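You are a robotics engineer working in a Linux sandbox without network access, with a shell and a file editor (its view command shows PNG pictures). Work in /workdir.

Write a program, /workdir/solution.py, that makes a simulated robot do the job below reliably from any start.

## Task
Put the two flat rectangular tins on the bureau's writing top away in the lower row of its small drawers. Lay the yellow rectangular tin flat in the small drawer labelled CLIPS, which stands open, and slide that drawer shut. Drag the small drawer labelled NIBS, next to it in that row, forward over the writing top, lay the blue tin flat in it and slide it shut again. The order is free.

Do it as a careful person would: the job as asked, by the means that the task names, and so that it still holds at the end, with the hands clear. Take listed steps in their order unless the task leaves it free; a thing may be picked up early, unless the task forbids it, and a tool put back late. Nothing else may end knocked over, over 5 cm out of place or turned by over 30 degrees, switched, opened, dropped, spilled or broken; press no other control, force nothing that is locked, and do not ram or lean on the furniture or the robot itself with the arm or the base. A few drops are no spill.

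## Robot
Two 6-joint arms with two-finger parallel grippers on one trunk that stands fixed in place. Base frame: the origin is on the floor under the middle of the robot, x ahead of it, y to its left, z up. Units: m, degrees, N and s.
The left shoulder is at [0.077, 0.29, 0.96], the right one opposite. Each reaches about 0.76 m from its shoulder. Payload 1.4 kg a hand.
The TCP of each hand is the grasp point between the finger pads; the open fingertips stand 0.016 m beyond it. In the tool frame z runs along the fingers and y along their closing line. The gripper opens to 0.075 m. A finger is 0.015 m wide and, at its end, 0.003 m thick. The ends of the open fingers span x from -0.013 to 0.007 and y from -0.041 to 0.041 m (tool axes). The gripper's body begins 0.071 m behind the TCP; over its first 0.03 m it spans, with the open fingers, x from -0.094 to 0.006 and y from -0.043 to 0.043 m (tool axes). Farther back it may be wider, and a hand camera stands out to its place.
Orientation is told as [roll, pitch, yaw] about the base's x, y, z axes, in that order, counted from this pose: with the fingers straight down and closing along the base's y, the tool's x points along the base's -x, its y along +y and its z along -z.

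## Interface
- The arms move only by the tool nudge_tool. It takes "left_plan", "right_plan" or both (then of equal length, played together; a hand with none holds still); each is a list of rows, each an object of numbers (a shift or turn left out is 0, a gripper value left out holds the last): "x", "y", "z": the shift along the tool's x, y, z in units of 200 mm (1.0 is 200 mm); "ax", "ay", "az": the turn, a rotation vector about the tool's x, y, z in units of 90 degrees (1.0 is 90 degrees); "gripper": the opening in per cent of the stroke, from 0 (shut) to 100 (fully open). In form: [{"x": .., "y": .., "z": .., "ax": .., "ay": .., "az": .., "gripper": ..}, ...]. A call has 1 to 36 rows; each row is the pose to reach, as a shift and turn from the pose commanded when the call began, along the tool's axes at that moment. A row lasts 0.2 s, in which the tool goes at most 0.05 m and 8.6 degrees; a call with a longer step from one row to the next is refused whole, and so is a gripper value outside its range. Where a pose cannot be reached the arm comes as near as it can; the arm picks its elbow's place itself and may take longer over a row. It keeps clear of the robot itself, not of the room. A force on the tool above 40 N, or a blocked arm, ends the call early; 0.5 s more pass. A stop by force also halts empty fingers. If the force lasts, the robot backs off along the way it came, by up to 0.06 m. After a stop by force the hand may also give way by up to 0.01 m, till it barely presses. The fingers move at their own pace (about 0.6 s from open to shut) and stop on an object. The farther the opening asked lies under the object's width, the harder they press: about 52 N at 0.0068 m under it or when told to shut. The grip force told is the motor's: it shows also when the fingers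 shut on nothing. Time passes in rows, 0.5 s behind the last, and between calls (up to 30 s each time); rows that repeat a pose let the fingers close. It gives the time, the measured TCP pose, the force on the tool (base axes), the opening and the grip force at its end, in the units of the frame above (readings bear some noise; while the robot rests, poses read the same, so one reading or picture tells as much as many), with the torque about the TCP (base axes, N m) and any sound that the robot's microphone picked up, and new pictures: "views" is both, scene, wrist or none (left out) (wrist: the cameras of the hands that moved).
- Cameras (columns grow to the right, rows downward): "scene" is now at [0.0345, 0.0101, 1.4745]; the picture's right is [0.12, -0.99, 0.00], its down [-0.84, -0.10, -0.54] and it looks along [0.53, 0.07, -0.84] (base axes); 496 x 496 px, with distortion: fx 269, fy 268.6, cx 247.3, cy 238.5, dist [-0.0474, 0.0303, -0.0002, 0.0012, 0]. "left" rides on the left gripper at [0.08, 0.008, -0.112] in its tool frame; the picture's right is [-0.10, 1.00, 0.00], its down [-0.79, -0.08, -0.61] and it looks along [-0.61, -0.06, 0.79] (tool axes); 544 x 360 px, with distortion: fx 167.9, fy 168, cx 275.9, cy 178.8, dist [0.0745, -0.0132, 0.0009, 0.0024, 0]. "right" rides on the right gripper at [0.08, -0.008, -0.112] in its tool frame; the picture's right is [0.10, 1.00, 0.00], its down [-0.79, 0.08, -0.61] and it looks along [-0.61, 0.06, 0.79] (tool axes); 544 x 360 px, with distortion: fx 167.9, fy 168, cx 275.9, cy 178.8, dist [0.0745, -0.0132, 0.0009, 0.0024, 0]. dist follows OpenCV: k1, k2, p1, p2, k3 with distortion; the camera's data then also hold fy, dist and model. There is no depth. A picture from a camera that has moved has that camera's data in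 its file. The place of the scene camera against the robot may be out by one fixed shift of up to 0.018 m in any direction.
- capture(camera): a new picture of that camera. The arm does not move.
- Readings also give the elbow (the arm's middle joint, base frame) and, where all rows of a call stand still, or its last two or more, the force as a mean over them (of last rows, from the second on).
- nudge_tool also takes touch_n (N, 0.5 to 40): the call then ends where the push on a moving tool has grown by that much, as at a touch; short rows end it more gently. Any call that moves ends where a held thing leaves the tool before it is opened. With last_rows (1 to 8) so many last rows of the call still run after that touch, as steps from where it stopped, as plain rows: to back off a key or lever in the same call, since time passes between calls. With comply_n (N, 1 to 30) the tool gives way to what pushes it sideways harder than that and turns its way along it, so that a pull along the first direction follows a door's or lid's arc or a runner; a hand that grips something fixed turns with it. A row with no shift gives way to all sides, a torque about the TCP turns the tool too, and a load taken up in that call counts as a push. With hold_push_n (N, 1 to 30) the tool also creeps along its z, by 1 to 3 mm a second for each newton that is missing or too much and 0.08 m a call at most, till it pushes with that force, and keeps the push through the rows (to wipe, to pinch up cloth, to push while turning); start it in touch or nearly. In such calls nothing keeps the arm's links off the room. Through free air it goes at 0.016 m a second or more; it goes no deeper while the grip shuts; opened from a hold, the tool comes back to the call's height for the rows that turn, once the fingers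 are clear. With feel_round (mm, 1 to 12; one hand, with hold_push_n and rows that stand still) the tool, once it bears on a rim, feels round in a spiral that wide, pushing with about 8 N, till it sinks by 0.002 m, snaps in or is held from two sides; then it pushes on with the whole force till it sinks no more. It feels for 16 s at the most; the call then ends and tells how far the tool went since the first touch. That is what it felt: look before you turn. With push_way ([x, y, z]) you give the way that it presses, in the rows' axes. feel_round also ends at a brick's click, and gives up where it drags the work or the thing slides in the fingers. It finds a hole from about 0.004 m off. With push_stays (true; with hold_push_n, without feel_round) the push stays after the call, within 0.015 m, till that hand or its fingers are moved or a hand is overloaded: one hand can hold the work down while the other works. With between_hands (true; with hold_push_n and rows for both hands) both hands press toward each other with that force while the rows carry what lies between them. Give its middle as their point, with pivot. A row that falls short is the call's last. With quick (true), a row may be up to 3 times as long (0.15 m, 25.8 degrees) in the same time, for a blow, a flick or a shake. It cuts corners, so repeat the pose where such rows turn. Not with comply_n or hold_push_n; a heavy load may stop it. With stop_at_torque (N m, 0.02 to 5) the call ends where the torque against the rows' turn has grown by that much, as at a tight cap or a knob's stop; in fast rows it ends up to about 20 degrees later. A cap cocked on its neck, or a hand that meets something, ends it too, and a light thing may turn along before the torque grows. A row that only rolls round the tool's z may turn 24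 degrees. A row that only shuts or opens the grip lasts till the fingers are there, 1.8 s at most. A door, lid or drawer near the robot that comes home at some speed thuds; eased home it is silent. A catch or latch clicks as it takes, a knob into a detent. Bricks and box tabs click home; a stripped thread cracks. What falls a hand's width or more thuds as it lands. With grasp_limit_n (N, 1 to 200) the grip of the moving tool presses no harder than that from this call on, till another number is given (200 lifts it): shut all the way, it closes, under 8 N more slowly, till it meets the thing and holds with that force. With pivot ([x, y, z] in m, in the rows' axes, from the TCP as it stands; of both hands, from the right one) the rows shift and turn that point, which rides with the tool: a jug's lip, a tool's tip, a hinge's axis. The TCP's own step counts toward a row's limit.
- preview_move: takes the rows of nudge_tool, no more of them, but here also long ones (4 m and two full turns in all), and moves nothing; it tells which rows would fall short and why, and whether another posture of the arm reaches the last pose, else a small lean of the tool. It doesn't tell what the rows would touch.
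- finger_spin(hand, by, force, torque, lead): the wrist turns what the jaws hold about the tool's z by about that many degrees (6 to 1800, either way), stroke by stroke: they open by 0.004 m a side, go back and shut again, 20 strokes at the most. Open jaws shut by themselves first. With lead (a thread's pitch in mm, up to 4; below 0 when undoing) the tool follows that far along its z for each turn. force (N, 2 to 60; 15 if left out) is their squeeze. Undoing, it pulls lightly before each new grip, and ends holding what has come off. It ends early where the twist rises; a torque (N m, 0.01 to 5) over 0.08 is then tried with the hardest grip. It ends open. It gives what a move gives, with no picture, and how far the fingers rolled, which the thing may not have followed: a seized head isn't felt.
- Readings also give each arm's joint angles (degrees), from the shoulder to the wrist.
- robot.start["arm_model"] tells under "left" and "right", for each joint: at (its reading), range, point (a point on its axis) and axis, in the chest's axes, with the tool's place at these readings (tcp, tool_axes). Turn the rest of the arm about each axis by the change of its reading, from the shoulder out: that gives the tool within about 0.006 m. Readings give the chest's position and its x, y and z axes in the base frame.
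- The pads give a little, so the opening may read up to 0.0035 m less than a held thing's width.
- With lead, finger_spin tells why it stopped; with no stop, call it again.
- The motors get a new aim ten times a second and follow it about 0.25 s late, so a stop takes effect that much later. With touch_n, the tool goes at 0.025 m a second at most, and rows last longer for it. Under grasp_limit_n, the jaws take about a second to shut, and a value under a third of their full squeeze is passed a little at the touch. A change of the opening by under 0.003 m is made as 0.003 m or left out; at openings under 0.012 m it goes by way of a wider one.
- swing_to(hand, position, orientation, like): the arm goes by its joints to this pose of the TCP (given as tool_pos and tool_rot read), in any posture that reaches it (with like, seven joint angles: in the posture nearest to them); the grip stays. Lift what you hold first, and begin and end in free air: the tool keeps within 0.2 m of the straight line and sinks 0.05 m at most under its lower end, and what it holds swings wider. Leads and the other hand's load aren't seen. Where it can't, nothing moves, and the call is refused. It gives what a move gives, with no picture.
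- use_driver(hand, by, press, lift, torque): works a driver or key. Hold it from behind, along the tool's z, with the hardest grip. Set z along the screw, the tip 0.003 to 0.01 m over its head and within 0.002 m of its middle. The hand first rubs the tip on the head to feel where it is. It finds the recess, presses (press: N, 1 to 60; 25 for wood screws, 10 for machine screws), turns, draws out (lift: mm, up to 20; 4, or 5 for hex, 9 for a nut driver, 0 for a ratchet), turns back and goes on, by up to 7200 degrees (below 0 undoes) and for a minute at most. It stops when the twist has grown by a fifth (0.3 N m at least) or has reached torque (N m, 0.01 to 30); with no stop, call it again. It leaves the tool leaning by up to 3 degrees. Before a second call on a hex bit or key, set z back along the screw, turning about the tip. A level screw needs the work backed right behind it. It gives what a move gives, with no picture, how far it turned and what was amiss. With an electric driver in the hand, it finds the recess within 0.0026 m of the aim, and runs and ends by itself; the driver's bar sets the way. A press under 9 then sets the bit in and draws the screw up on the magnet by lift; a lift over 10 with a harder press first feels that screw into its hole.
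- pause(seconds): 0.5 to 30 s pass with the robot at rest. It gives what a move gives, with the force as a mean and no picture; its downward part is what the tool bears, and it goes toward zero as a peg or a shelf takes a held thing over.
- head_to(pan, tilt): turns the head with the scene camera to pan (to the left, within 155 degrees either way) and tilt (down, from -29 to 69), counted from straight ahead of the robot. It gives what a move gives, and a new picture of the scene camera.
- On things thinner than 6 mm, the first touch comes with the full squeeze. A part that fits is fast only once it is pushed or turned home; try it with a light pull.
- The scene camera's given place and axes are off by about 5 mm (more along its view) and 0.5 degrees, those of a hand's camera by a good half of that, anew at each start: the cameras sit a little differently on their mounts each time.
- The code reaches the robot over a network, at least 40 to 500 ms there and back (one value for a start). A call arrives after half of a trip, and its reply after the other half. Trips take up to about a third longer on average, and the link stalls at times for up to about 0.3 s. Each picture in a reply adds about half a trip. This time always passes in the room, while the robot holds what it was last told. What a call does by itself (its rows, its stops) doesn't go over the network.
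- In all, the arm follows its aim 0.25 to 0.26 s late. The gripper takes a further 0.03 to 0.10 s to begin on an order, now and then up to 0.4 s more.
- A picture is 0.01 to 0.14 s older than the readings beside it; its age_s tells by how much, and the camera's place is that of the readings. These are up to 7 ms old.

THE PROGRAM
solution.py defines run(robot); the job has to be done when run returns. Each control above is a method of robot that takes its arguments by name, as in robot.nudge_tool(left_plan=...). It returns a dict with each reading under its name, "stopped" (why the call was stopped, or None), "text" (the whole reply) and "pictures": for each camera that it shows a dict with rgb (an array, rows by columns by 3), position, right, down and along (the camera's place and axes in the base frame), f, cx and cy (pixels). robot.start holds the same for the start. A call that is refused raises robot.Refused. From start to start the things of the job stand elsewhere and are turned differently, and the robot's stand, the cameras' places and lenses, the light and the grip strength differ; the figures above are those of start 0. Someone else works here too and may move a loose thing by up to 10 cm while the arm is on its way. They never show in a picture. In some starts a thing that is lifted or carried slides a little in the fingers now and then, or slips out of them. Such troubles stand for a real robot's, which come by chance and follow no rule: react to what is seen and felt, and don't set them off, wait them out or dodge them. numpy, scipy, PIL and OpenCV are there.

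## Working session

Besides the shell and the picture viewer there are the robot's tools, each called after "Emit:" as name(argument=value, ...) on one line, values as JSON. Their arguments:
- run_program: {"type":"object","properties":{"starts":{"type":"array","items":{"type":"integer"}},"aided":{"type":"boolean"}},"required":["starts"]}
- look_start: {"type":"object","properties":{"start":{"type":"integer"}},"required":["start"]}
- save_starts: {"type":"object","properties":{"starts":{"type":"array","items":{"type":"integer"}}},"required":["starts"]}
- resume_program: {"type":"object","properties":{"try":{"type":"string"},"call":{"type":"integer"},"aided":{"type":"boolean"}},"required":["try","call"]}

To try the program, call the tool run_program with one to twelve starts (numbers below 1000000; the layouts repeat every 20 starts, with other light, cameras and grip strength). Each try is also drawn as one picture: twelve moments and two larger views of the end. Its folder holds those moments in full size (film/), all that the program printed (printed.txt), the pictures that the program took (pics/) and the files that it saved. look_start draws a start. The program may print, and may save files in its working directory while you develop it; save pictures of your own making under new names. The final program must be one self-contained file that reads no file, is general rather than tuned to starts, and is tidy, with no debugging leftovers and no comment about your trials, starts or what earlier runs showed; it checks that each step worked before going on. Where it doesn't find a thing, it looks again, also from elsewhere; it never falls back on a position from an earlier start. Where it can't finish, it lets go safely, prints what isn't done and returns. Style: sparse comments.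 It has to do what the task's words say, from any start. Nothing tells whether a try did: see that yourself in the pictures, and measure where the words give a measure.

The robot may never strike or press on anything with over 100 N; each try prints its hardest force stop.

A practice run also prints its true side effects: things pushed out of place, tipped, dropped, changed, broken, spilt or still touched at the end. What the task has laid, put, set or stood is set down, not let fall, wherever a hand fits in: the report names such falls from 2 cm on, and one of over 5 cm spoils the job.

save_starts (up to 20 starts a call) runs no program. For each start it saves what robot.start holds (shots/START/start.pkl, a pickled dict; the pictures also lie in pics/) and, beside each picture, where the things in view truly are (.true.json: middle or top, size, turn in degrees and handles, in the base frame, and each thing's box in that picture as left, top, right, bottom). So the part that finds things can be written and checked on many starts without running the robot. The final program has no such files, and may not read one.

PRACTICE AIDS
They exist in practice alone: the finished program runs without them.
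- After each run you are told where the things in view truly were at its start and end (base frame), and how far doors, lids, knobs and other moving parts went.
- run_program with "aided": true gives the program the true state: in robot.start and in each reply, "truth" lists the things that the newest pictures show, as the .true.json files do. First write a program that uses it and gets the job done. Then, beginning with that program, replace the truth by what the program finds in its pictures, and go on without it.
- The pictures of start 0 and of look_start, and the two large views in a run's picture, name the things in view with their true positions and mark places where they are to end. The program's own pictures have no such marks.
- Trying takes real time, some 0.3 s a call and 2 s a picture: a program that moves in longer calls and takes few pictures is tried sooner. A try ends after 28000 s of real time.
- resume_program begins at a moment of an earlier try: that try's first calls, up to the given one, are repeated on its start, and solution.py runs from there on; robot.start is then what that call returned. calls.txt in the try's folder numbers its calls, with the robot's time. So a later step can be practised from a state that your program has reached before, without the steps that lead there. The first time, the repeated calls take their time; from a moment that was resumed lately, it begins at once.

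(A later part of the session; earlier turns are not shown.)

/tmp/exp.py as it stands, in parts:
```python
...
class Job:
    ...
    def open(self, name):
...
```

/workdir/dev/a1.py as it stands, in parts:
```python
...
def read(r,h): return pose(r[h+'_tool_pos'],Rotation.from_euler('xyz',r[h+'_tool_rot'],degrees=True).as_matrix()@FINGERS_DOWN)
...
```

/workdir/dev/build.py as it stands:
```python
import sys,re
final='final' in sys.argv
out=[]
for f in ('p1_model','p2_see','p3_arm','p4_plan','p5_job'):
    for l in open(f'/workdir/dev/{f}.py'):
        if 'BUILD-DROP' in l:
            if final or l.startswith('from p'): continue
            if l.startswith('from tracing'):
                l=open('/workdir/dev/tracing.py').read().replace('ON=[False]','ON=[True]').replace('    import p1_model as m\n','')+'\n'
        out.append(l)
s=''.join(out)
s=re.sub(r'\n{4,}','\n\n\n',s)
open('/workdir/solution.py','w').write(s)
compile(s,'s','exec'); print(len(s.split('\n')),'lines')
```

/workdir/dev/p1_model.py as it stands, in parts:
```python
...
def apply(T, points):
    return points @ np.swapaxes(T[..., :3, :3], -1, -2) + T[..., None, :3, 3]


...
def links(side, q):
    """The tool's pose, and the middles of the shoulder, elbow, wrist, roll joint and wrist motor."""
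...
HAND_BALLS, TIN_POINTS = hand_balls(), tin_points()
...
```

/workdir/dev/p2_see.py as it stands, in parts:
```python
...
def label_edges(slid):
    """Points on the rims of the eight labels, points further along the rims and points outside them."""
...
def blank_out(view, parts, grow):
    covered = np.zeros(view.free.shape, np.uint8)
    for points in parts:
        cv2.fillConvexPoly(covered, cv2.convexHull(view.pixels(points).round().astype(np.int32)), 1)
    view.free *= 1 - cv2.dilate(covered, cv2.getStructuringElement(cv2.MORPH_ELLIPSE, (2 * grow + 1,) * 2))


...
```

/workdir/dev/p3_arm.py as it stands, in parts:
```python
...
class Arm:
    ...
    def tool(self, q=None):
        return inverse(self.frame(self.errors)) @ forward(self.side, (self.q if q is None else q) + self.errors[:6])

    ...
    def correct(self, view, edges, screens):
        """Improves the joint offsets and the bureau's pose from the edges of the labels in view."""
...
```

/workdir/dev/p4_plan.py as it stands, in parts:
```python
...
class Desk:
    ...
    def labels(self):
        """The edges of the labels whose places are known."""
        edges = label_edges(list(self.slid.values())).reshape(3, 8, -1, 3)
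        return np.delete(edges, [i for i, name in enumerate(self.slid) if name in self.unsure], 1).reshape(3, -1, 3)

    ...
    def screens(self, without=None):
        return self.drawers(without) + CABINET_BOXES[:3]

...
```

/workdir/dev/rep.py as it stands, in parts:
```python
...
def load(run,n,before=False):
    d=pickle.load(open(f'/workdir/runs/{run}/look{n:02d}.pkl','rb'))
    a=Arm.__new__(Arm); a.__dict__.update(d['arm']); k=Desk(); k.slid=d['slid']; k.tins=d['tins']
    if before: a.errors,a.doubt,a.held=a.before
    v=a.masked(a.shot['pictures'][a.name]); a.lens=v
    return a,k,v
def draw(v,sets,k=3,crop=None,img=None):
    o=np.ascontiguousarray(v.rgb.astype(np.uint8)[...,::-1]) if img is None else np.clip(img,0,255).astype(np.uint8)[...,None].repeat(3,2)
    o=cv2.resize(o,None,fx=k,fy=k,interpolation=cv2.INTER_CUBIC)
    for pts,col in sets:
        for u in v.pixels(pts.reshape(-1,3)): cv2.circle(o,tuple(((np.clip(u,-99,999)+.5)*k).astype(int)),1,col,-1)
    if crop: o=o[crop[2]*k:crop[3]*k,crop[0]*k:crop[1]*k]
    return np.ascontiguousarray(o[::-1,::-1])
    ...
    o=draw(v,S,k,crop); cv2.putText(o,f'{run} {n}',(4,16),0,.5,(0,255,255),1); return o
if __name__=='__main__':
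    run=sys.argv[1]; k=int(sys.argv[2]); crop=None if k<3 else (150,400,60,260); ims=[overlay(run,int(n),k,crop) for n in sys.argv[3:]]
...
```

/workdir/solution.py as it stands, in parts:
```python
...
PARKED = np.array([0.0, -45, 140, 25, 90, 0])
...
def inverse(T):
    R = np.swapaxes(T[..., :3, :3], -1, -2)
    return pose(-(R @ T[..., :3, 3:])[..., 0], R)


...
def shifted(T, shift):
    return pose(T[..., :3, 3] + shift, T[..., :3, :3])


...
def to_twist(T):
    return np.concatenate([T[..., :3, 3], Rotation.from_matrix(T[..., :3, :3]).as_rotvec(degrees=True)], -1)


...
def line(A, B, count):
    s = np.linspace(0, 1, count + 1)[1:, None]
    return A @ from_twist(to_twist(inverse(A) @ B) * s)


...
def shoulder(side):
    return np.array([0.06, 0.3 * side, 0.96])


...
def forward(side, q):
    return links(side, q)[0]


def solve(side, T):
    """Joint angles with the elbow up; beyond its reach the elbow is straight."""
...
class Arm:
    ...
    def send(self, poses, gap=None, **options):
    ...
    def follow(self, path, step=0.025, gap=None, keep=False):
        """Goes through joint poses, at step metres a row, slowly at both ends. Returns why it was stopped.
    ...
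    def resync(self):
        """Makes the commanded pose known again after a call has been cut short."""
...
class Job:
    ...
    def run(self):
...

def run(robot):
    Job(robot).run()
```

```bash
cd /workdir/dev; grep -v "found\|    fit" ../runs/015_start12/trace.txt | sed -n '534,582p' | sed 's/ \+/ /g' | tr -d '()' | cut -c1-210; grep -n "swing" ../runs/015_start12/calls.txt | cut -c1-300
```

```text
direct blue 22.4 right 2, np.float6420.0, np.float640.013 False
 r t547 at [-227.3 61.2 830.5] err [-0.9 -0.5 -2.9] q [ 22. 68. 32. 75. 76. -67.] dq [-0. 0.5 -0.4 0.4 0. -0.1] --+--+ F [0.2, 1.4, -1.1] gap 0.0664
 fix 36/37 moves tip by [ 0.1 -0.3 0.4]
 CLIPS 0.8
 NIBS 111.3
 look 102 at [-227.2 60.9 830.9]
 spot blue array[-227.1, 61.9], np.float64-90.7
 r t550 at [-226.5 70.8 815.2] err [0.4 1.3 3.8] q [ 23. 68. 36. 70. 76. -67.] dq [ 0. -0.4 0. 0. -0.3 -0.1] +++-0+ F [-0.2, -0.2, 2.0] gap 0.0664
 fix 26/28 moves tip by [ 1.9 -3.4 0.7]
 CLIPS 0.9
 look 103 at [-224.6 67.4 815.9]
 spot blue array[-227.4, 61.2], np.float64-90.8
 r t553 at [-225.1 75.9 798.7] err [2. 0.6 5.2] q [ 24. 68. 38. 66. 76. -66.] dq [-0. -1.2 1.2 -1. 0.1 0.1] +++-++ F [-0.5, -1.1, 1.6] gap 0.0664
 r t554 at [-227.9 74.9 792.1] err [-0.8 -0.4 -1.4] q [ 24. 70. 36. 68. 76. -66.] dq [ 0.1 0.6 -1. 0.8 0.3 0.1] 000000 F [2.1, 0.1, 1.8] gap 0.0663
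 look 104 at [-227.9 74.9 792.1]
 spot blue array[-227.5, 61.5], np.float64-90.1
 gripped 0.0435
 STOP stopped in row 8 right hand: the held thing left the tool; the commanded pose is now the measured one
 r t559 at [-228.3 67.9 811.5] err [-0.9 0.6 -2.1] q [ 24. 69. 34. 72. 76. -67.] dq [ 0.1 0.9 -1.3 0.9 0. -0.1] ---+-- F [-4.2, -1.1, -0.3] gap 0.0079
SETBACK the tin slipped out of the fingers
 r t564 at [-213.5 -45.7 907.8] err [-1.5 -1.8 -0.6] q [ 18. 51. 49. 64. 106. -16.] dq [ 0. 1.4 -2.5 2.5 0.5 -0.5] --+-++ F [5.6, 2.5, 0.3] gap 0.075
 fix 95/103 moves tip by [-0.7 4.3 2. ]
 NIBS 110.6
 look 105 at [-215. -40.9 907.3]
 spot blue array[-232. , 55.8], np.float6486.7
direct blue 19.3 right 0, np.float6415.0, np.float640.013 False
 r t570 at [-231.3 61.5 836.5] err [0.4 0.9 3.2] q [ 24. 69. 28. 78. 81. -64.] dq [ 0.1 0. -0.8 0.5 0.1 0.3] ++-+-- F [1.9, 0.2, 0.2] gap 0.066
 fix 11/48 moves tip by [ 1.4 -2.6 -0.6]
 look 106 at [-231.3 61.5 836.5]
 spot blue array[-231.3, 64.7], np.float6488.8
 r t573 at [-228.6 77.7 816.2] err [2.2 2.3 4.9] q [ 25. 73. 25. 77. 81. -64.] dq [ 0. -0.2 -0.7 0. -0.3 0.1] ++--0+ F [-1.6, -0.6, 0.0] gap 0.066
 r t574 at [-231.3 76.9 806.9] err [-0.4 1.4 -4.3] q [ 26. 75. 24. 77. 81. -64.] dq [ 0.1 1.4 -1.7 0.7 -0.2 0.1] 000000 F [0.5, 0.3, 0.8] gap 0.066
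 r t576 at [-232.9 75.3 807.4] err [-2.1 -0.2 -3.8] q [ 26. 73. 28. 76. 81. -64.] dq [ 0. -0.7 2.4 -1.3 -0.1 0.1] 000000 F [-7.7, -3.6, -1.1] gap 0.066
 r t577 at [-230.7 76.5 812.2] err [0.2 1. 0.9] q [ 26. 74. 24. 78. 81. -64.] dq [ 0. 0.8 -1.8 1. -0.2 0.1] 000000 F [4.5, 2.0, 0.6] gap 0.066
 fix 7/19 moves tip by [ 0.4 -1.8 -1.1]
 look 107 at [-230.7 76.5 812.2]
 spot blue array[-229. , 65.3], np.float6488.5
 r t580 at [-223.3 83.2 795.8] err [5.2 2.4 2.5] q [ 26. 76. 24. 74. 81. -64.] dq [ 0.1 -1. 1.5 -2. 0.3 -0. ] ++--+- F [2.4, 0.5, 1.6] gap 0.066
 r t582 at [-229. 79.3 795. ] err [-0.5 -1.6 1.7] q [ 26. 75. 26. 75. 81. -64.] dq [-0.1 -2. 3.6 -1.7 0.2 -0.2] 000000 F [-11.0, -4.4, 0.4] gap 0.066
 look 108 at [-229. 79.3 795. ]
 spot blue array[-228.7, 65.2], np.float6488.5
 gripped 0.0432
 r t586 at [-229.3 74.8 807.9] err [-1.1 -0.6 -9.2] q [ 25. 77. 18. 81. 81. -65.] dq [-0.1 1.3 -0.5 -0. -0.2 0. ] -0-+-- F [-3.9, -1.7, 2.7] gap 0.0432
 held [-1. 0.6 0.7 -2.2] 0.92 0.96 0.96
 fix 1/15 moves tip by [-1.3 -0.3 -2.4]
 look 109 at [-229.3 74.8 807.9]
laying [-39.4 -14. 839.3] 18.1
 r t593 at [-93.7 2.1 862.7] err [-32.3 15.4 -63.7] q [ 17. 51. 79. -8. 105. 4.] dq [ 1.3 1.7 1.5 9.2 -2.6 1.2] --+-++ F [-0.2, 3.8, -2.0] gap 0.0432
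 held [-1.7 0.4 -0. -2.7] 0.34 0.96 0.99
197:197 348.7 s swing_to
318:318 565.4 s swing_to
372:372 668.6 s swing_to
```

```bash
cd /workdir/dev; python3 build.py; python3 - <<'E'
s=open('/workdir/solution.py').read()
s=s.replace("def run(robot):\n    Job(robot).run()","""def run(robot):
    np.set_printoptions(suppress=True,precision=1)
    j=Job(robot); a=j.arms[0]
    def show(t):
        print(t,'reading-command',to_twist(inverse(a.command)@a.reading)*(1000,1000,1000,1,1,1),'q',a.q.round(), 'cmd q',solve(1,a.command).round(1))
        print('    ',[l[:200] for l in a.reply['text'].split('\\n') if not l.startswith(('left_','right_','chest','head','clock'))])
    a.follow([PARKED]); show('parked')
    q=np.array([-100,60,40,30,90,0.])
    a.follow([PARKED+(-100,0,0,0,0,0),q]); show('out')
    T=a.command.copy(); way=T[:3,3]-shoulder(1); way/=np.linalg.norm(way)
    for d in (0.008,0.016,0.03,0.06):
        a.send(line(T,shifted(T,d*way),6)); show('beyond %g'%d)
        a.send(line(a.command,T,6)); show('back')
    for j3 in (25,18,15,13.8):
        a.send(forward(1,np.linspace(solve(1,a.command),[-100,68,j3,40,90,0],8))); show('j3 %g'%j3)
    a.follow([PARKED+(-100,0,0,0,0,0)]); show('in')
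    a.adrift=True; a.resync(); a.send(a.command[None]); show('swing')
    a.follow([q]); show('out')
    a.send(line(a.command,shifted(a.command,-0.05*way),10),touch_n=0.5); a.command=a.reading; show('touch')
    a.send(a.command[None]); show('still')
    a.follow([PARKED+(-100,0,0,0,0,0)]); show('in')
""")
open('/workdir/solution.py','w').write(s)
E
```

```text
1478 lines
```

Emit:
run_program(starts=[0])

```text
start 0: the program ran to its end; ended at 64 s after 22 calls; force stops 0; side effects: none; picture: runs/016_start0/film.png
truly, at the start (base frame, m): paper clip tin middle [0.601, 0.007, 0.782], turned -70.0 degrees; clips drawer middle [0.708, 0.086, 0.812], slid to 0.112 (shut 0.0, open 0.112); nibs drawer middle [0.82, -0.064, 0.812], slid to 0.0 (shut 0.0, open 0.112); nib tin middle [0.603, -0.123, 0.782], turned 127.0 degrees; polishing block middle [0.541, -0.33, 0.792], turned -80.0 degrees
truly, at the end (base frame, m): paper clip tin middle [0.601, 0.007, 0.782], turned -70.0 degrees; clips drawer middle [0.708, 0.086, 0.812], slid to 0.112 (shut 0.0, open 0.112); nibs drawer middle [0.82, -0.064, 0.812], slid to 0.0 (shut 0.0, open 0.112); nib tin middle [0.603, -0.123, 0.782], turned 127.0 degrees; polishing block middle [0.541, -0.33, 0.792], turned -80.0 degrees
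truly, parts that move: clips drawer slides from 0 (shut) to 112 (open) mm: 112 at the start, 112 to 112 on the way, 112 at the end; nibs drawer slides from 0 (shut) to 112 (open) mm: 0 at the start, 0 to 0 on the way, 0 at the end
1  -0.6 -30.7  -0.    1.1   0.2] q [-100.   46.   67.   19.   90.   -0.] cmd q [-100.2   60.6   39.5   30.3   89.6   -0.3]
     ["left joints allow a turn about the tool's z of: [120.0, -120.0]"]
j3 25 reading-command [ 24.3   0.8 -39.1  -0.1  -0.9   0.2] q [-100.   47.   63.   22.   90.   -0.] cmd q [-100.   68.   25.   40.   90.   -0.]
     ["left joints allow a turn about the tool's z of: [120.0, -120.0]"]
j3 18 reading-command [ 37.7   0.9 -31.4  -0.1   1.6   0.3] q [-100.   46.   61.   21.   90.   -0.] cmd q [-100.   68.   18.   40.   90.   -0.]
     ["left joints allow a turn about the tool's z of: [120.0, -120.0]"]
j3 15 reading-command [ 32.6   0.3 -33.5  -0.2   1.2   0.3] q [-100.   45.   60.   19.   90.   -0.] cmd q [-100.   68.   15.   40.   90.   -0.]
     ["left joints allow a turn about the tool's z of: [120.0, -120.0]"]
j3 13.8 reading-command [ 33.1  -0.6 -33.5  -0.    1.3   0.2] q [-100.   44.   60.   19.   90.   -0.] cmd q [-100.    68.    13.8   40.    90.    -0. ]
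     ["left joints allow a turn about the tool's z of: [120.0, -120.0]"]
in reading-command [  9.4  -0.9 -46.2  -0.4   0.1  -0.2] q [-99. -45. 110.  38.  91.   1.] cmd q [-100.2  -36.7  109.2   30.8   89.6    0.3]
     ["left joints allow a turn about the tool's z of: [120.0, -120.0]"]
swing reading-command [ 0.  -0.2 -0.   0.1 -0.  -0. ] q [-99. -45. 110.  38.  91.   1.] cmd q [-99.3 -44.9 110.1  38.2  90.9   0.7]
     ["left joints allow a turn about the tool's z of: [120.0, -120.0]"]
out reading-command [-2.9  1.2 -5.2  0.1 -0.2 -0.1] q [-100.   59.   41.   30.   89.   -0.] cmd q [-100.2   60.6   39.5   29.7   89.6   -0.3]
     ["left joints allow a turn about the tool's z of: [120.0, -120.0]"]
touch reading-command [0. 0. 0. 0. 0. 0.] q [-100.   59.   41.   30.   90.   -0.] cmd q [-100.4   59.4   40.6   29.9   89.5   -0.3]
     ["left joints allow a turn about the tool's z of: [120.0, -120.0]", "stopped in row 2 (left hand): the force on the tool changed by as much as was asked; the commanded pose now lies on the row's line, as far along as the tool got"]
still reading-command [-0.2 -0.  -0.1  0.  -0.1  0. ] q [-100.   59.   41.   30.   90.   -0.] cmd q [-100.4   59.4   40.6   29.9   89.5   -0.3]
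     ["left joints allow a turn about the tool's z of: [120.0, -120.0]"]
in reading-command [-0.9 -0.2  1.4 -0.1 -0.4 -0.1] q [-100.  -45.  140.   24.   91.    1.] cmd q [-99.8 -45.3 140.2  24.7  90.4   0.3]
     ["left joints allow a turn about the tool's z of: [120.0, -120.0]"]
```

```bash
cd /workdir; cat runs/016_start0/printed.txt | sed "s/\"left joints allow[^\"]*\",\?//" | grep -v "^ *\[\]" | head -40 | cut -c1-330
```

```text
parked reading-command [-0.2 -0.2 -0.7 -0.1  0.1 -0.2] q [ -0. -45. 140.  25.  90.  -0.] cmd q [ -0.2 -45.3 140.2  24.7  90.4  -0.3]
out reading-command [-1.4  3.  -4.7 -0.1 -0.1  0.2] q [-100.   59.   41.   30.   90.   -1.] cmd q [-100.2   60.6   39.5   30.3   89.6   -0.3]
beyond 0.008 reading-command [-5.   1.6 -3.5 -0.1 -0.9  0.3] q [-100.   64.   32.   33.   90.   -1.] cmd q [-100.2   65.3   30.5   34.6   89.7   -0.3]
back reading-command [ 8.7  1.2  6.5 -0.1  1.   0.2] q [-100.   62.   39.   30.   90.   -1.] cmd q [-100.2   60.6   39.5   30.3   89.6   -0.3]
beyond 0.016 reading-command [-2.3  1.2 -4.7 -0.1 -0.5  0.3] q [-100.   71.   19.   40.   90.   -1.] cmd q [-100.2   73.8   13.8   42.8   89.7   -0.3]
     ['left hand out of reach, approached as far as the arm can: row 6 (row 6: the arm is stretched; short by 0.003 m and 0.0 degrees)', ]
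back reading-command [11.7  0.9  4.8 -0.   1.3  0.2] q [-100.   61.   41.   30.   90.   -1.] cmd q [-100.2   60.6   39.5   30.3   89.6   -0.3]
beyond 0.03 reading-command [  5.6  -0.1 -15.7  -0.1  -0.5   0.3] q [-100.   73.   14.   43.   90.   -1.] cmd q [-100.2   74.3   13.8   42.3   89.7   -0.3]
     ['left hand out of reach, approached as far as the arm can: row 4 (row 4: the arm is stretched; short by 0.003 m and 0.0 degrees)', ]
back reading-command [17.1 -0.6 -6.9  0.   1.2  0.3] q [-100.   55.   50.   26.   90.   -1.] cmd q [-100.2   60.6   39.5   30.3   89.6   -0.3]
beyond 0.06 reading-command [ 22.9  -0.1 -40.7   0.   -0.6   0.3] q [-100.   71.   18.   40.   90.   -1.] cmd q [-100.2   75.3   13.8   41.3   89.7   -0.3]
     ['left hand out of reach, approached as far as the arm can: row 4 (row 4: the arm is stretched; short by 0.008 m and 0.0 degrees)', ]
back reading-command [ 34.1  -0.6 -30.7  -0.    1.1   0.2] q [-100.   46.   67.   19.   90.   -0.] cmd q [-100.2   60.6   39.5   30.3   89.6   -0.3]
j3 25 reading-command [ 24.3   0.8 -39.1  -0.1  -0.9   0.2] q [-100.   47.   63.   22.   90.   -0.] cmd q [-100.   68.   25.   40.   90.   -0.]
j3 18 reading-command [ 37.7   0.9 -31.4  -0.1   1.6   0.3] q [-100.   46.   61.   21.   90.   -0.] cmd q [-100.   68.   18.   40.   90.   -0.]
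j3 15 reading-command [ 32.6   0.3 -33.5  -0.2   1.2   0.3] q [-100.   45.   60.   19.   90.   -0.] cmd q [-100.   68.   15.   40.   90.   -0.]
j3 13.8 reading-command [ 33.1  -0.6 -33.5  -0.    1.3   0.2] q [-100.   44.   60.   19.   90.   -0.] cmd q [-100.    68.    13.8   40.    90.    -0. ]
in reading-command [  9.4  -0.9 -46.2  -0.4   0.1  -0.2] q [-99. -45. 110.  38.  91.   1.] cmd q [-100.2  -36.7  109.2   30.8   89.6    0.3]
swing reading-command [ 0.  -0.2 -0.   0.1 -0.  -0. ] q [-99. -45. 110.  38.  91.   1.] cmd q [-99.3 -44.9 110.1  38.2  90.9   0.7]
out reading-command [-2.9  1.2 -5.2  0.1 -0.2 -0.1] q [-100.   59.   41.   30.   89.   -0.] cmd q [-100.2   60.6   39.5   29.7   89.6   -0.3]
touch reading-command [0. 0. 0. 0. 0. 0.] q [-100.   59.   41.   30.   90.   -0.] cmd q [-100.4   59.4   40.6   29.9   89.5   -0.3]
     [ "stopped in row 2 (left hand): the force on the tool changed by as much as was asked; the commanded pose now lies on the row's line, as far along as the tool got"]
still reading-command [-0.2 -0.  -0.1  0.  -0.1  0. ] q [-100.   59.   41.   30.   90.   -0.] cmd q [-100.4   59.4   40.6   29.9   89.5   -0.3]
in reading-command [-0.9 -0.2  1.4 -0.1 -0.4 -0.1] q [-100.  -45.  140.   24.   91.    1.] cmd q [-99.8 -45.3 140.2  24.7  90.4   0.3]
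```

```bash
cd /workdir/dev; grep -n "look 8[0-9]\|look 9[0-6]\|spot\|  fit\|fix\|SETB\|staged" ../runs/015_start12/trace.txt | awk '/look 83/{f=1} /look 95/{exit} f' | sed 's/np.float64//g; s/array//g; s/ \+/ /g' | tr -d '()' | cut -c1-100 | head -70; python3 rep.py 015_start12 1 84 85 86 87 88 89 90 91 92;  python3 -c "
import pickle
d=pickle.load(open('../shots/0/start.pkl','rb'))
print([j['range'] for j in d['arm_model']['left']['joints']] if 'joints' in d['arm_model']['left'] else d['arm_model']['left'])"
```

```text
491: look 83 at [-203.5 -13.6 970.4]
493:staged 15.3 right 0, 15.0, -0.007000000000000001 [-245., 90.], 90
495: look 84 at [-244.8 90.1 833. ]
496: fit [-201.5 118. ] [81. 40. 48.]
497: fit [-196.1 76.9] [100. 97. 35.]
498: fit [-195.9 76.8] [100. 95. 35.]
499: fit [-240.9 259.8] [100. 33. 1.]
500: fit [-261.3 291.3] [100. 67. 0.]
502: spot blue [-196.1, 76.9], -89.4
504:SETBACK the tin lies elsewhere now
506:staged 15.3 right 2, 40.0, -0.007000000000000001 [-230., 65.], -90
508: fix 40/44 moves tip by [ 0.3 -3.9 -3.7]
510: look 85 at [-194.4 26.4 827.6]
511: fit [-186.8 67.9] [100. 59. 3.]
512: fit [-189.5 60.4] [100. 66. 1.]
513: fit [-186.2 96. ] [99. 60. -1.]
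514: fit [-188.9 61.6] [100. 61. 1.]
515: fit [-189.2 59.9] [100. 65. 1.]
517: spot blue [-186.8, 67.9], -116.3
519:SETBACK the tin lies elsewhere now
521:staged 15.3 right 2, 25.0, -0.007000000000000001 [-215., 65.], -120
523: fix 2/32 moves tip by [ 1.3 -0.2 2. ]
524: look 86 at [-204.5 41.9 827.1]
525: fit [-204.8 63.4] [100. 76. 25.]
526: spot blue [-204.8, 63.4], -94.4
528:SETBACK the tin lies elsewhere now
530:staged 15.3 right 2, 25.0, -0.007000000000000001 [-230., 65.], -90
532: fix 56/57 moves tip by [ 0.2 -1.2 -0.1]
535: look 87 at [-206.8 35.6 834.3]
536: fit [-197.8 67.6] [100. 90. 25.]
537: spot blue [-197.8, 67.6], -90.9
541: fix 5/34 moves tip by [0. 0.2 0.2]
542: look 88 at [-200.7 51.6 814. ]
543: fit [-192.3 85.9] [100. 71. 15.]
544: spot blue [-192.3, 85.9], -83.6
546:SETBACK the tin lies elsewhere now
548:staged 15.3 right 1, 25.0, -0.005 [-230., 65.], -90
550: fix 53/61 moves tip by [ 0.3 -0.8 1. ]
551: look 89 at [-216.3 82.4 831.3]
552: fit [-196.2 65.3] [99. 93. 27.]
553: spot blue [-196.2, 65.3], -91.9
555:SETBACK the tin lies elsewhere now
557:staged 15.3 right 2, 35.0, -0.007000000000000001 [-230., 65.], -90
559: fix 54/54 moves tip by [-0.4 1.3 -0.5]
561: look 90 at [-197.2 28.3 835.7]
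562: fit [-197.8 66.2] [100. 70. 13.]
563: spot blue [-197.8, 66.2], -91.1
565: fix 42/42 moves tip by [ 1.6 -2.7 -0.2]
567: look 91 at [-195.7 41.6 814. ]
568: fit [-196.5 66.4] [100. 63. 4.]
569: spot blue [-196.5, 66.4], -91.7
572: fix 33/33 moves tip by [ 0. 0.2 -0. ]
574: look 92 at [-196.8 56.9 792.6]
575: fit [-195.4 67.1] [100. 70. 3.]
576: spot blue [-195.4, 67.1], -92.6
580: fix 40/40 moves tip by [-1.3 2.8 -0.5]
582: look 93 at [-200.2 44. 809.8]
585: fix 31/31 moves tip by [ 1.8 -2.5 0.1]
587: look 94 at [-229. 37.5 810.9]
590: fix 38/39 moves tip by [-0.6 2.4 0.1]
{'at': [29.73, 13.7, 0.0, 95.16, 71.19, 89.84, 29.71], 'range': [[-148.0, 173.0], [-88.0, 118.0], [0.0, 0.0], [2.0, 175.0], [-88.0, 88.0], [2.0, 178.0], [-118.0, 118.0]], 'point': [[0.06, 0.3, -0.0409], [0.0774, 0.2901, 0.0], [0.0774, 0.2901, 0.0], [0.1316, 0.2591, 0.2565], [0.3498, 0.1345, 0.2341], [0.3841, 0.1149, 0.1601], [0.3497, 0.1344, 0.1248]], 'axis': [[0.0, 0.0, -1.0], [0.4959, 0.8684, 0.0], [0.0, 0.0, 0.0], [0.4959, 0.8684, 0.0], [0.4959, 0.8684, 0.0], [0.8684, -0.4959, -0.0008], [0.0021, 0.002, 1.0]], 'slides': [False, False, False, False, False, False, False], 'tcp': [0.3054, 0.1342, -0.0061], 'tool_axes': [[-1.0, 0.0004, 0.0021], [0.0004, 1.0, -0.002], [-0.0021, -0.002, -1.0]]}
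```

View /tmp/m.png

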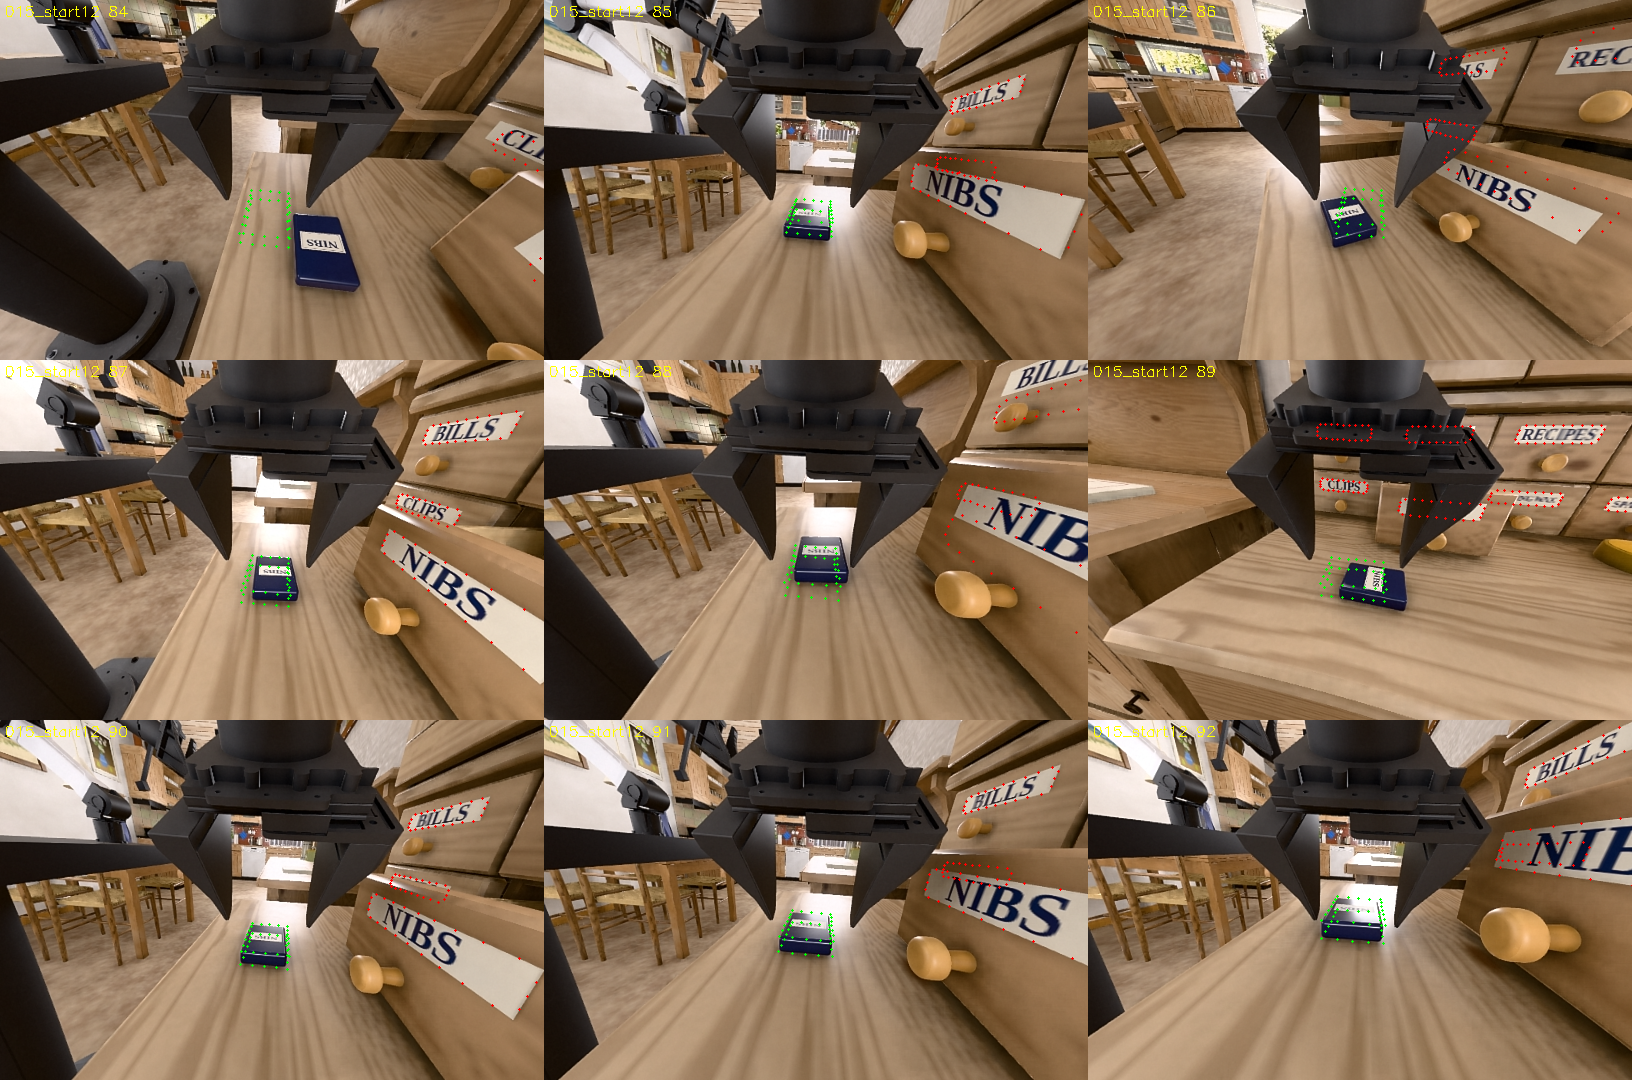

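```bash
cd /workdir/dev; cat > g1.py <<'E'
from rep import *
import glob,os
from multiprocessing import Pool
def one(arg):
    run,n,ref=arg
    a,d,v=load(run,n)
    if a.held is not None: blank_out(v,[apply(inverse(a.mount)@a.held,TIN_POINTS)],5)
    e0=ref[a.name]; a.errors=e0.copy()
    a.doubt=np.diag([.4,.4,.5,2.5,2.5,2,.0005,.0005,.0003,.03])**2
    best=None
    import p3_arm
    res=[]
    p3_arm.trace=lambda k,arm,e,n,seen: res.append((n,seen))
    ok=a.correct(v,d.labels(),d.screens())
    return run,n,a.name,a.q,a.errors-e0*np.r_[np.zeros(6),np.ones(4)],ok,res[-1] if res else (0,0),np.sqrt(np.diag(a.doubt))[:6],a.held is not None
if __name__=='__main__':
    jobs=[]
    for run in sys.argv[1:]:
        ns=[int(os.path.basename(f)[4:-4]) for f in glob.glob(f'../runs/{run}/look*.pkl')]
        E={}
        for n in sorted(ns):
            d=pickle.load(open(f'../runs/{run}/look{n:02d}.pkl','rb')); E.setdefault(d['arm']['name'],[]).append(d['arm']['errors'])
        ref={k:np.median(v,0) for k,v in E.items()}; print(run,{k:v*np.r_[np.ones(6),1000,1000,1000,1] for k,v in ref.items()})
        jobs+=[(run,n,ref) for n in sorted(ns)]
    out=Pool(2).map(one,jobs); pickle.dump(out,open('g1.pkl','wb'))
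E
time python3 g1.py 015_start12 015_start19 015_start1
cat > g2.py <<'E'
from rep import *
out=pickle.load(open('g1.pkl','rb'))
def torques(side,q,com=(-0.035,0,-0.10)):
    T,J=links(side,q); c=apply(T,np.array([com]))[0]; res=[]
    for j in (3,4,5):
        dq=np.zeros(6); dq[j]=0.01
        res.append(-(apply(forward(side,q+dq),np.array([com]))[0]-c)[2]/np.radians(.01)*1000)
    return np.array(res)
if __name__=='__main__':
  rows=[]
  for key in sorted({(o[0],o[2]) for o in out}):
    im=[]
    for j in range(6):
        o_=np.full((200,260,3),255,np.uint8); cv2.line(o_,(130,0),(130,200),(200,200,200)); cv2.line(o_,(0,100),(260,100),(200,200,200))
        for k in range(-6,7,2): cv2.line(o_,(0,100-k*15),(6,100-k*15),(0,0,0))
        for run,n,name,q,e,ok,r,sd,held in out:
            if (run,name)!=key or not ok or r[0]<0.8*r[1] or r[0]<35: continue
            t=torques(1 if name=='left' else -1,q)
            x=t[j-3]*(0.8,1.5,4)[j-3] if j>=3 else (q[0],q[1],q[2]-90)[j]
            cv2.circle(o_,(int(130+x),int(100-e[j]*15)),2,(0,0,255) if held else (255,0,0),-1)
        cv2.putText(o_,f'{key[0][9:]} {key[1]} j{j+1}',(10,14),0,.45,(0,0,0)); cv2.rectangle(o_,(0,0),(259,199),(0,0,0)); im.append(o_)
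    rows.append(np.hstack(im))
  cv2.imwrite('/tmp/m.png',np.vstack(rows))
E
python3 g2.py
```

```text
015_start12 {'right': array([-0.6,  0.2, -0.1, -2.4, -4.4,  0.9,  6.5, 10.4, -0.3,  0. ]), 'left': array([ 0.1,  0.2, -0.4, -2.6,  1.4,  1. , 12.6, -2.7,  0.2, -0.2])}
015_start19 {'right': array([ 1. ,  0.9, -1.1,  3.7,  3.4, -0.5, 18.7,  0.6,  1.5, -0.2])}
015_start1 {'right': array([-0.4, -0.5,  0.5,  0.1, -2.1,  2.1, -1.9, -1.4,  0.2,  0.1])}
real	0m22.127s
user	0m30.212s
sys	0m11.282s
```

View /tmp/m.png

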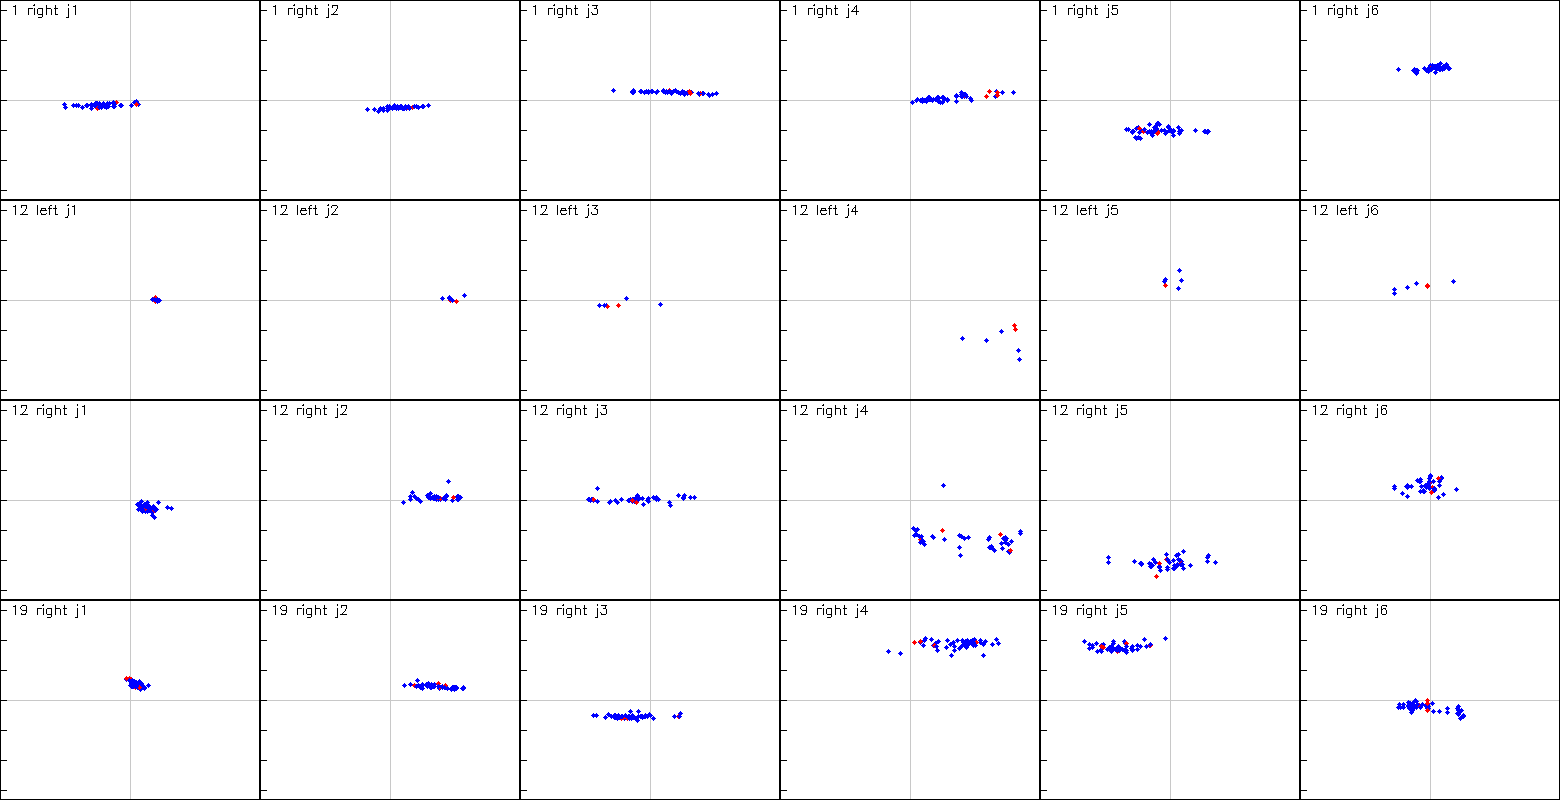

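```bash
cd /workdir/dev; cat > g3.py <<'E'
from g2 import *
for run,n,name,q,e,ok,r,sd,held in out:
    if run=='015_start12' and (82<=n<=113):
        a,d,v=load(run,n)
        print(n,q.round(),np.array(a.angles)[[0,1,3,4,5,6]].round(),'pitch %.0f'%(q[1]+q[2]+q[3]),torques(-1,q).round(),e[:6],ok,int(r[0]),int(r[1]), a.shot['pictures'][name].get('age_s'))
E
python3 g3.py
```

```text
82 [ 42.  23. 118. -18. 122.   3.] [ 42.  22. 118. -18. 122.   3.] pitch 122 [105. -19.   2.] [-0.6  0.5  0.3 -3.4 -4.3  0.2] True 132 133 0.056
83 [ 28.  38.  72.  34. 138. -15.] [ 28.  38.  72.  34. 138. -15.] pitch 144 [ 62. -41.   7.] [-0.2  0.3  0.  -3.1 -4.2  0.7] True 144 145 0.047
84 [ 27.  69.  30.  77.  81. -64.] [ 27.  69.  30.  77.  81. -64.] pitch 176 [ 7.  2. -0.] [-0.8  0.2  0.  -2.2 -4.3  1. ] True 15 17 0.045
85 [ 12.  71.  31.  72.  55. -77.] [ 12.  71.  31.  72.  56. -77.] pitch 174 [12. 30. -0.] [-0.6  0.2 -0.  -2.4 -4.2  0.9] True 43 43 0.027
86 [ 19.  62.  44.  59.  77. -44.] [ 19.  62.  44.  59.  77. -44.] pitch 166 [28.  9.  0.] [-0.8  0.  -0.2 -3.6 -3.9  1. ] True 26 31 0.033
87 [ 18.  68.  32.  73.  71. -68.] [ 18.  68.  32.  73.  71. -68.] pitch 173 [14. 14. -0.] [-0.8  0.2  0.  -2.4 -4.4  0.9] True 56 57 0.053
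88 [ 19.  77.  17.  78.  71. -69.] [ 19.  77.  17.  78.  71. -69.] pitch 173 [15. 13.  0.] [-0.7  0.3  0.1  1.6 -2.8  2.7] True 16 27 0.04
89 [ 27.  57.  55.  47. 103.  17.] [ 27.  57.  55.  46. 102.  16.] pitch 159 [ 43. -11.   1.] [-0.6  0.2 -0.  -2.7 -4.   1.3] True 51 60 0.042
90 [ 14.  68.  33.  71.  61. -74.] [ 14.  68.  33.  72.  61. -74.] pitch 172 [15. 25. -0.] [-0.5  0.2 -0.1 -2.7 -4.1  1.2] True 42 45 0.036
91 [ 15.  68.  37.  66.  60. -72.] [ 15.  68.  37.  66.  60. -72.] pitch 171 [18. 25. -0.] [-0.7  0.2 -0.1 -3.  -3.8  1.5] True 42 42 0.035
92 [ 17.  72.  35.  64.  61. -71.] [ 17.  72.  35.  64.  61. -71.] pitch 171 [18. 25. -0.] [-0.8  0.2 -0.1 -2.8 -3.9  1.4] True 33 33 0.051
93 [ 15.  70.  36.  67.  61. -72.] [ 15.  70.  36.  67.  61. -72.] pitch 172 [15. 25. -0.] [-0.4 -0.1 -0.3 -1.5 -2.7  1.3] True 26 41 0.034
94 [ 16.  58.  58.  57.  60. -74.] [ 16.  58.  58.  57.  60. -74.] pitch 173 [14. 25. -0.] [-0.6 -0.1 -0.3 -1.9 -2.7  1.7] True 22 32 0.054
95 [ 14.  56.  57.  61.  60. -76.] [ 14.  56.  57.  61.  60. -76.] pitch 174 [13. 25. -0.] [-0.5  0.3 -0.2 -2.8 -3.7  1.4] True 38 39 0.04
96 [ 22.  67.  31.  78.  80. -69.] [ 22.  67.  31.  78.  80. -68.] pitch 176 [ 6.  3. -0.] [-1.   0.2  0.  -2.4 -4.4  0.9] True 51 51 0.038
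97 [ 24.  68.  35.  73.  80. -68.] [ 24.  68.  35.  73.  80. -68.] pitch 176 [6. 3. 0.] [-0.6  0.2 -0.1 -2.4 -4.4  0.9] False 14 29 0.04
98 [ 24.  70.  37.  70.  80. -67.] [ 24.  70.  37.  70.  80. -67.] pitch 176 [ 6.  3. -0.] [-0.6  0.2 -0.1 -2.4 -4.4  0.9] False 0 0 0.035
99 [ 24.  69.  34.  74.  80. -68.] [ 24.  69.  34.  74.  80. -68.] pitch 177 [ 4.  3. -0.] [-0.7  0.3  0.  -2.6 -4.1  1.1] True 17 17 0.029
100 [ 23.  69.  32.  75.  80. -69.] [ 23.  69.  33.  75.  80. -69.] pitch 177 [ 5.  3. -0.] [-0.7  0.3  0.1 -2.6 -4.2  1.1] True 25 27 0.055
101 [ 23.  70.  28.  79.  80. -69.] [ 23.  70.  28.  79.  80. -69.] pitch 177 [ 4.  3. -0.] [-0.8  0.1  0.  -1.9 -4.6  0.8] True 38 41 0.031
102 [ 22.  68.  32.  75.  76. -67.] [ 22.  68.  32.  75.  76. -68.] pitch 175 [ 9.  8. -0.] [-0.7  0.1  0.  -2.  -4.3  0.9] True 36 39 0.028
103 [ 23.  68.  36.  70.  76. -67.] [ 23.  68.  36.  70.  76. -67.] pitch 174 [12.  8.  0.] [-1.   0.3  0.  -2.6 -4.   1. ] True 26 27 0.05
104 [ 24.  70.  36.  68.  76. -66.] [ 24.  70.  36.  68.  76. -66.] pitch 175 [10.  8. -0.] [-0.6  0.2 -0.1 -2.4 -4.4  0.9] False 0 0 0.03
105 [ 18.  51.  49.  64. 106. -16.] [ 18.  51.  50.  64. 106. -16.] pitch 164 [ 29. -20.   3.] [-0.4  0.1 -0.1 -2.5 -4.3  1.5] True 101 103 0.043
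106 [ 24.  69.  28.  78.  81. -64.] [ 24.  69.  28.  78.  81. -64.] pitch 176 [7. 2. 0.] [-1.2  0.1  0.  -2.  -4.5  0.8] True 47 47 0.043
107 [ 26.  74.  24.  78.  81. -64.] [ 26.  74.  23.  78.  81. -64.] pitch 176 [ 6.  3. -0.] [-0.6  0.2 -0.1 -2.4 -4.4  0.9] False 8 19 0.028
108 [ 26.  75.  26.  75.  81. -64.] [ 26.  75.  25.  75.  81. -64.] pitch 176 [7. 2. 0.] [-0.6  0.2 -0.1 -2.4 -4.4  0.9] False 0 0 0.025
109 [ 25.  77.  18.  81.  81. -65.] [ 25.  78.  17.  81.  81. -65.] pitch 176 [ 5.  2. -0.] [-0.6  0.2 -0.1 -2.4 -4.4  0.9] False 5 12 0.049
110 [ 17.  51.  79.  -8. 105.   4.] [ 17.  51.  79.  -8. 105.   4.] pitch 121 [113.  -9.   1.] [-0.3  0.1  0.1 -2.3 -5.1  0.8] True 86 102 0.044
111 [ 15.  53.  73. -16. 108.   4.] [ 15.  53.  73. -16. 108.   4.] pitch 110 [126.  -7.   0.] [-0.6  0.1 -0.  -3.4 -4.3  0.5] True 70 83 0.052
112 [ 25.  64.  33.  65.  85. -65.] [ 25.  64.  33.  65.  85. -65.] pitch 162 [40. -2.  2.] [-0.7  0.1  0.  -2.  -4.   1.4] True 60 60 0.033
113 [ 25.  58.  38.  65.  85. -65.] [ 25.  58.  38.  65.  85. -65.] pitch 161 [42. -2.  2.] [-0.7  1.2  0.8  0.9 -4.6  1.3] True 49 59 0.032
```

```bash
cd /workdir/dev; cat > g4.py <<'E'
from rep import *
ims=[]
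for n in (84,85,86,87,88,97,106,107,109):
    a,d,v=load('015_start12',n)
    print(n,a.errors*np.r_[np.ones(6),1000,1000,1000,1],d.slid)
    a.errors=np.array([-0.6,0.2,-0.1,-2.4,-4.4,0.9,.0065,.0104,-.0003,0]); C=inverse(a.tool()@a.mount)
    o=draw(v,[(apply(C,label_edges(list(d.slid.values()))[0]),(0,0,255))],1); cv2.putText(o,f'{n}',(4,16),0,.5,(0,255,255),1); ims.append(o)
cv2.imwrite('/tmp/m.png',np.vstack([np.hstack(ims[i:i+3]) for i in range(0,9,3)]))
E
python3 g4.py
```

```text
84 [-0.3 -0.2  0.  -2.3 -4.6  0.6  5.7 10.1 -0.8  0.1] {'CLIPS': 0.00047671665900734476, 'NIBS': 0.1110942123721664}
85 [-0.6  0.2  0.1 -2.4 -4.4  0.8  5.7 10.1 -1.   0.1] {'CLIPS': 0.00047671665900734476, 'NIBS': 0.11107811587967352}
86 [-0.6  0.2  0.1 -2.4 -4.4  0.8  5.7 10.1 -1.   0.1] {'CLIPS': 0.00047671665900734476, 'NIBS': 0.11107811587967352}
87 [-0.8  0.2  0.  -2.4 -4.5  0.8  6.  10.3 -0.9  0.1] {'CLIPS': 0.0011007840776026514, 'NIBS': 0.11102392166537653}
88 [-0.8  0.2  0.  -2.4 -4.5  0.8  6.  10.3 -0.9  0.1] {'CLIPS': 0.0011007840776026514, 'NIBS': 0.11102392166537653}
97 [-0.9  0.5 -0.5 -2.3 -4.   1.2  6.4 10.6 -0.4  0. ] {'CLIPS': 0.00043952601767857614, 'NIBS': 0.11131977751405367}
106 [-0.6  0.3 -0.6 -2.3 -4.4  1.1  6.6 10.6 -0.2  0. ] {'CLIPS': 0.0008795440791662991, 'NIBS': 0.11064083908198803}
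107 [-0.6  0.3 -0.6 -2.3 -4.4  1.1  6.6 10.6 -0.2  0. ] {'CLIPS': 0.0008795440791662991, 'NIBS': 0.11064083908198803}
109 [-0.6  0.3 -0.6 -2.3 -4.4  1.1  6.6 10.6 -0.2  0. ] {'CLIPS': 0.0008795440791662991, 'NIBS': 0.11064083908198803}
```

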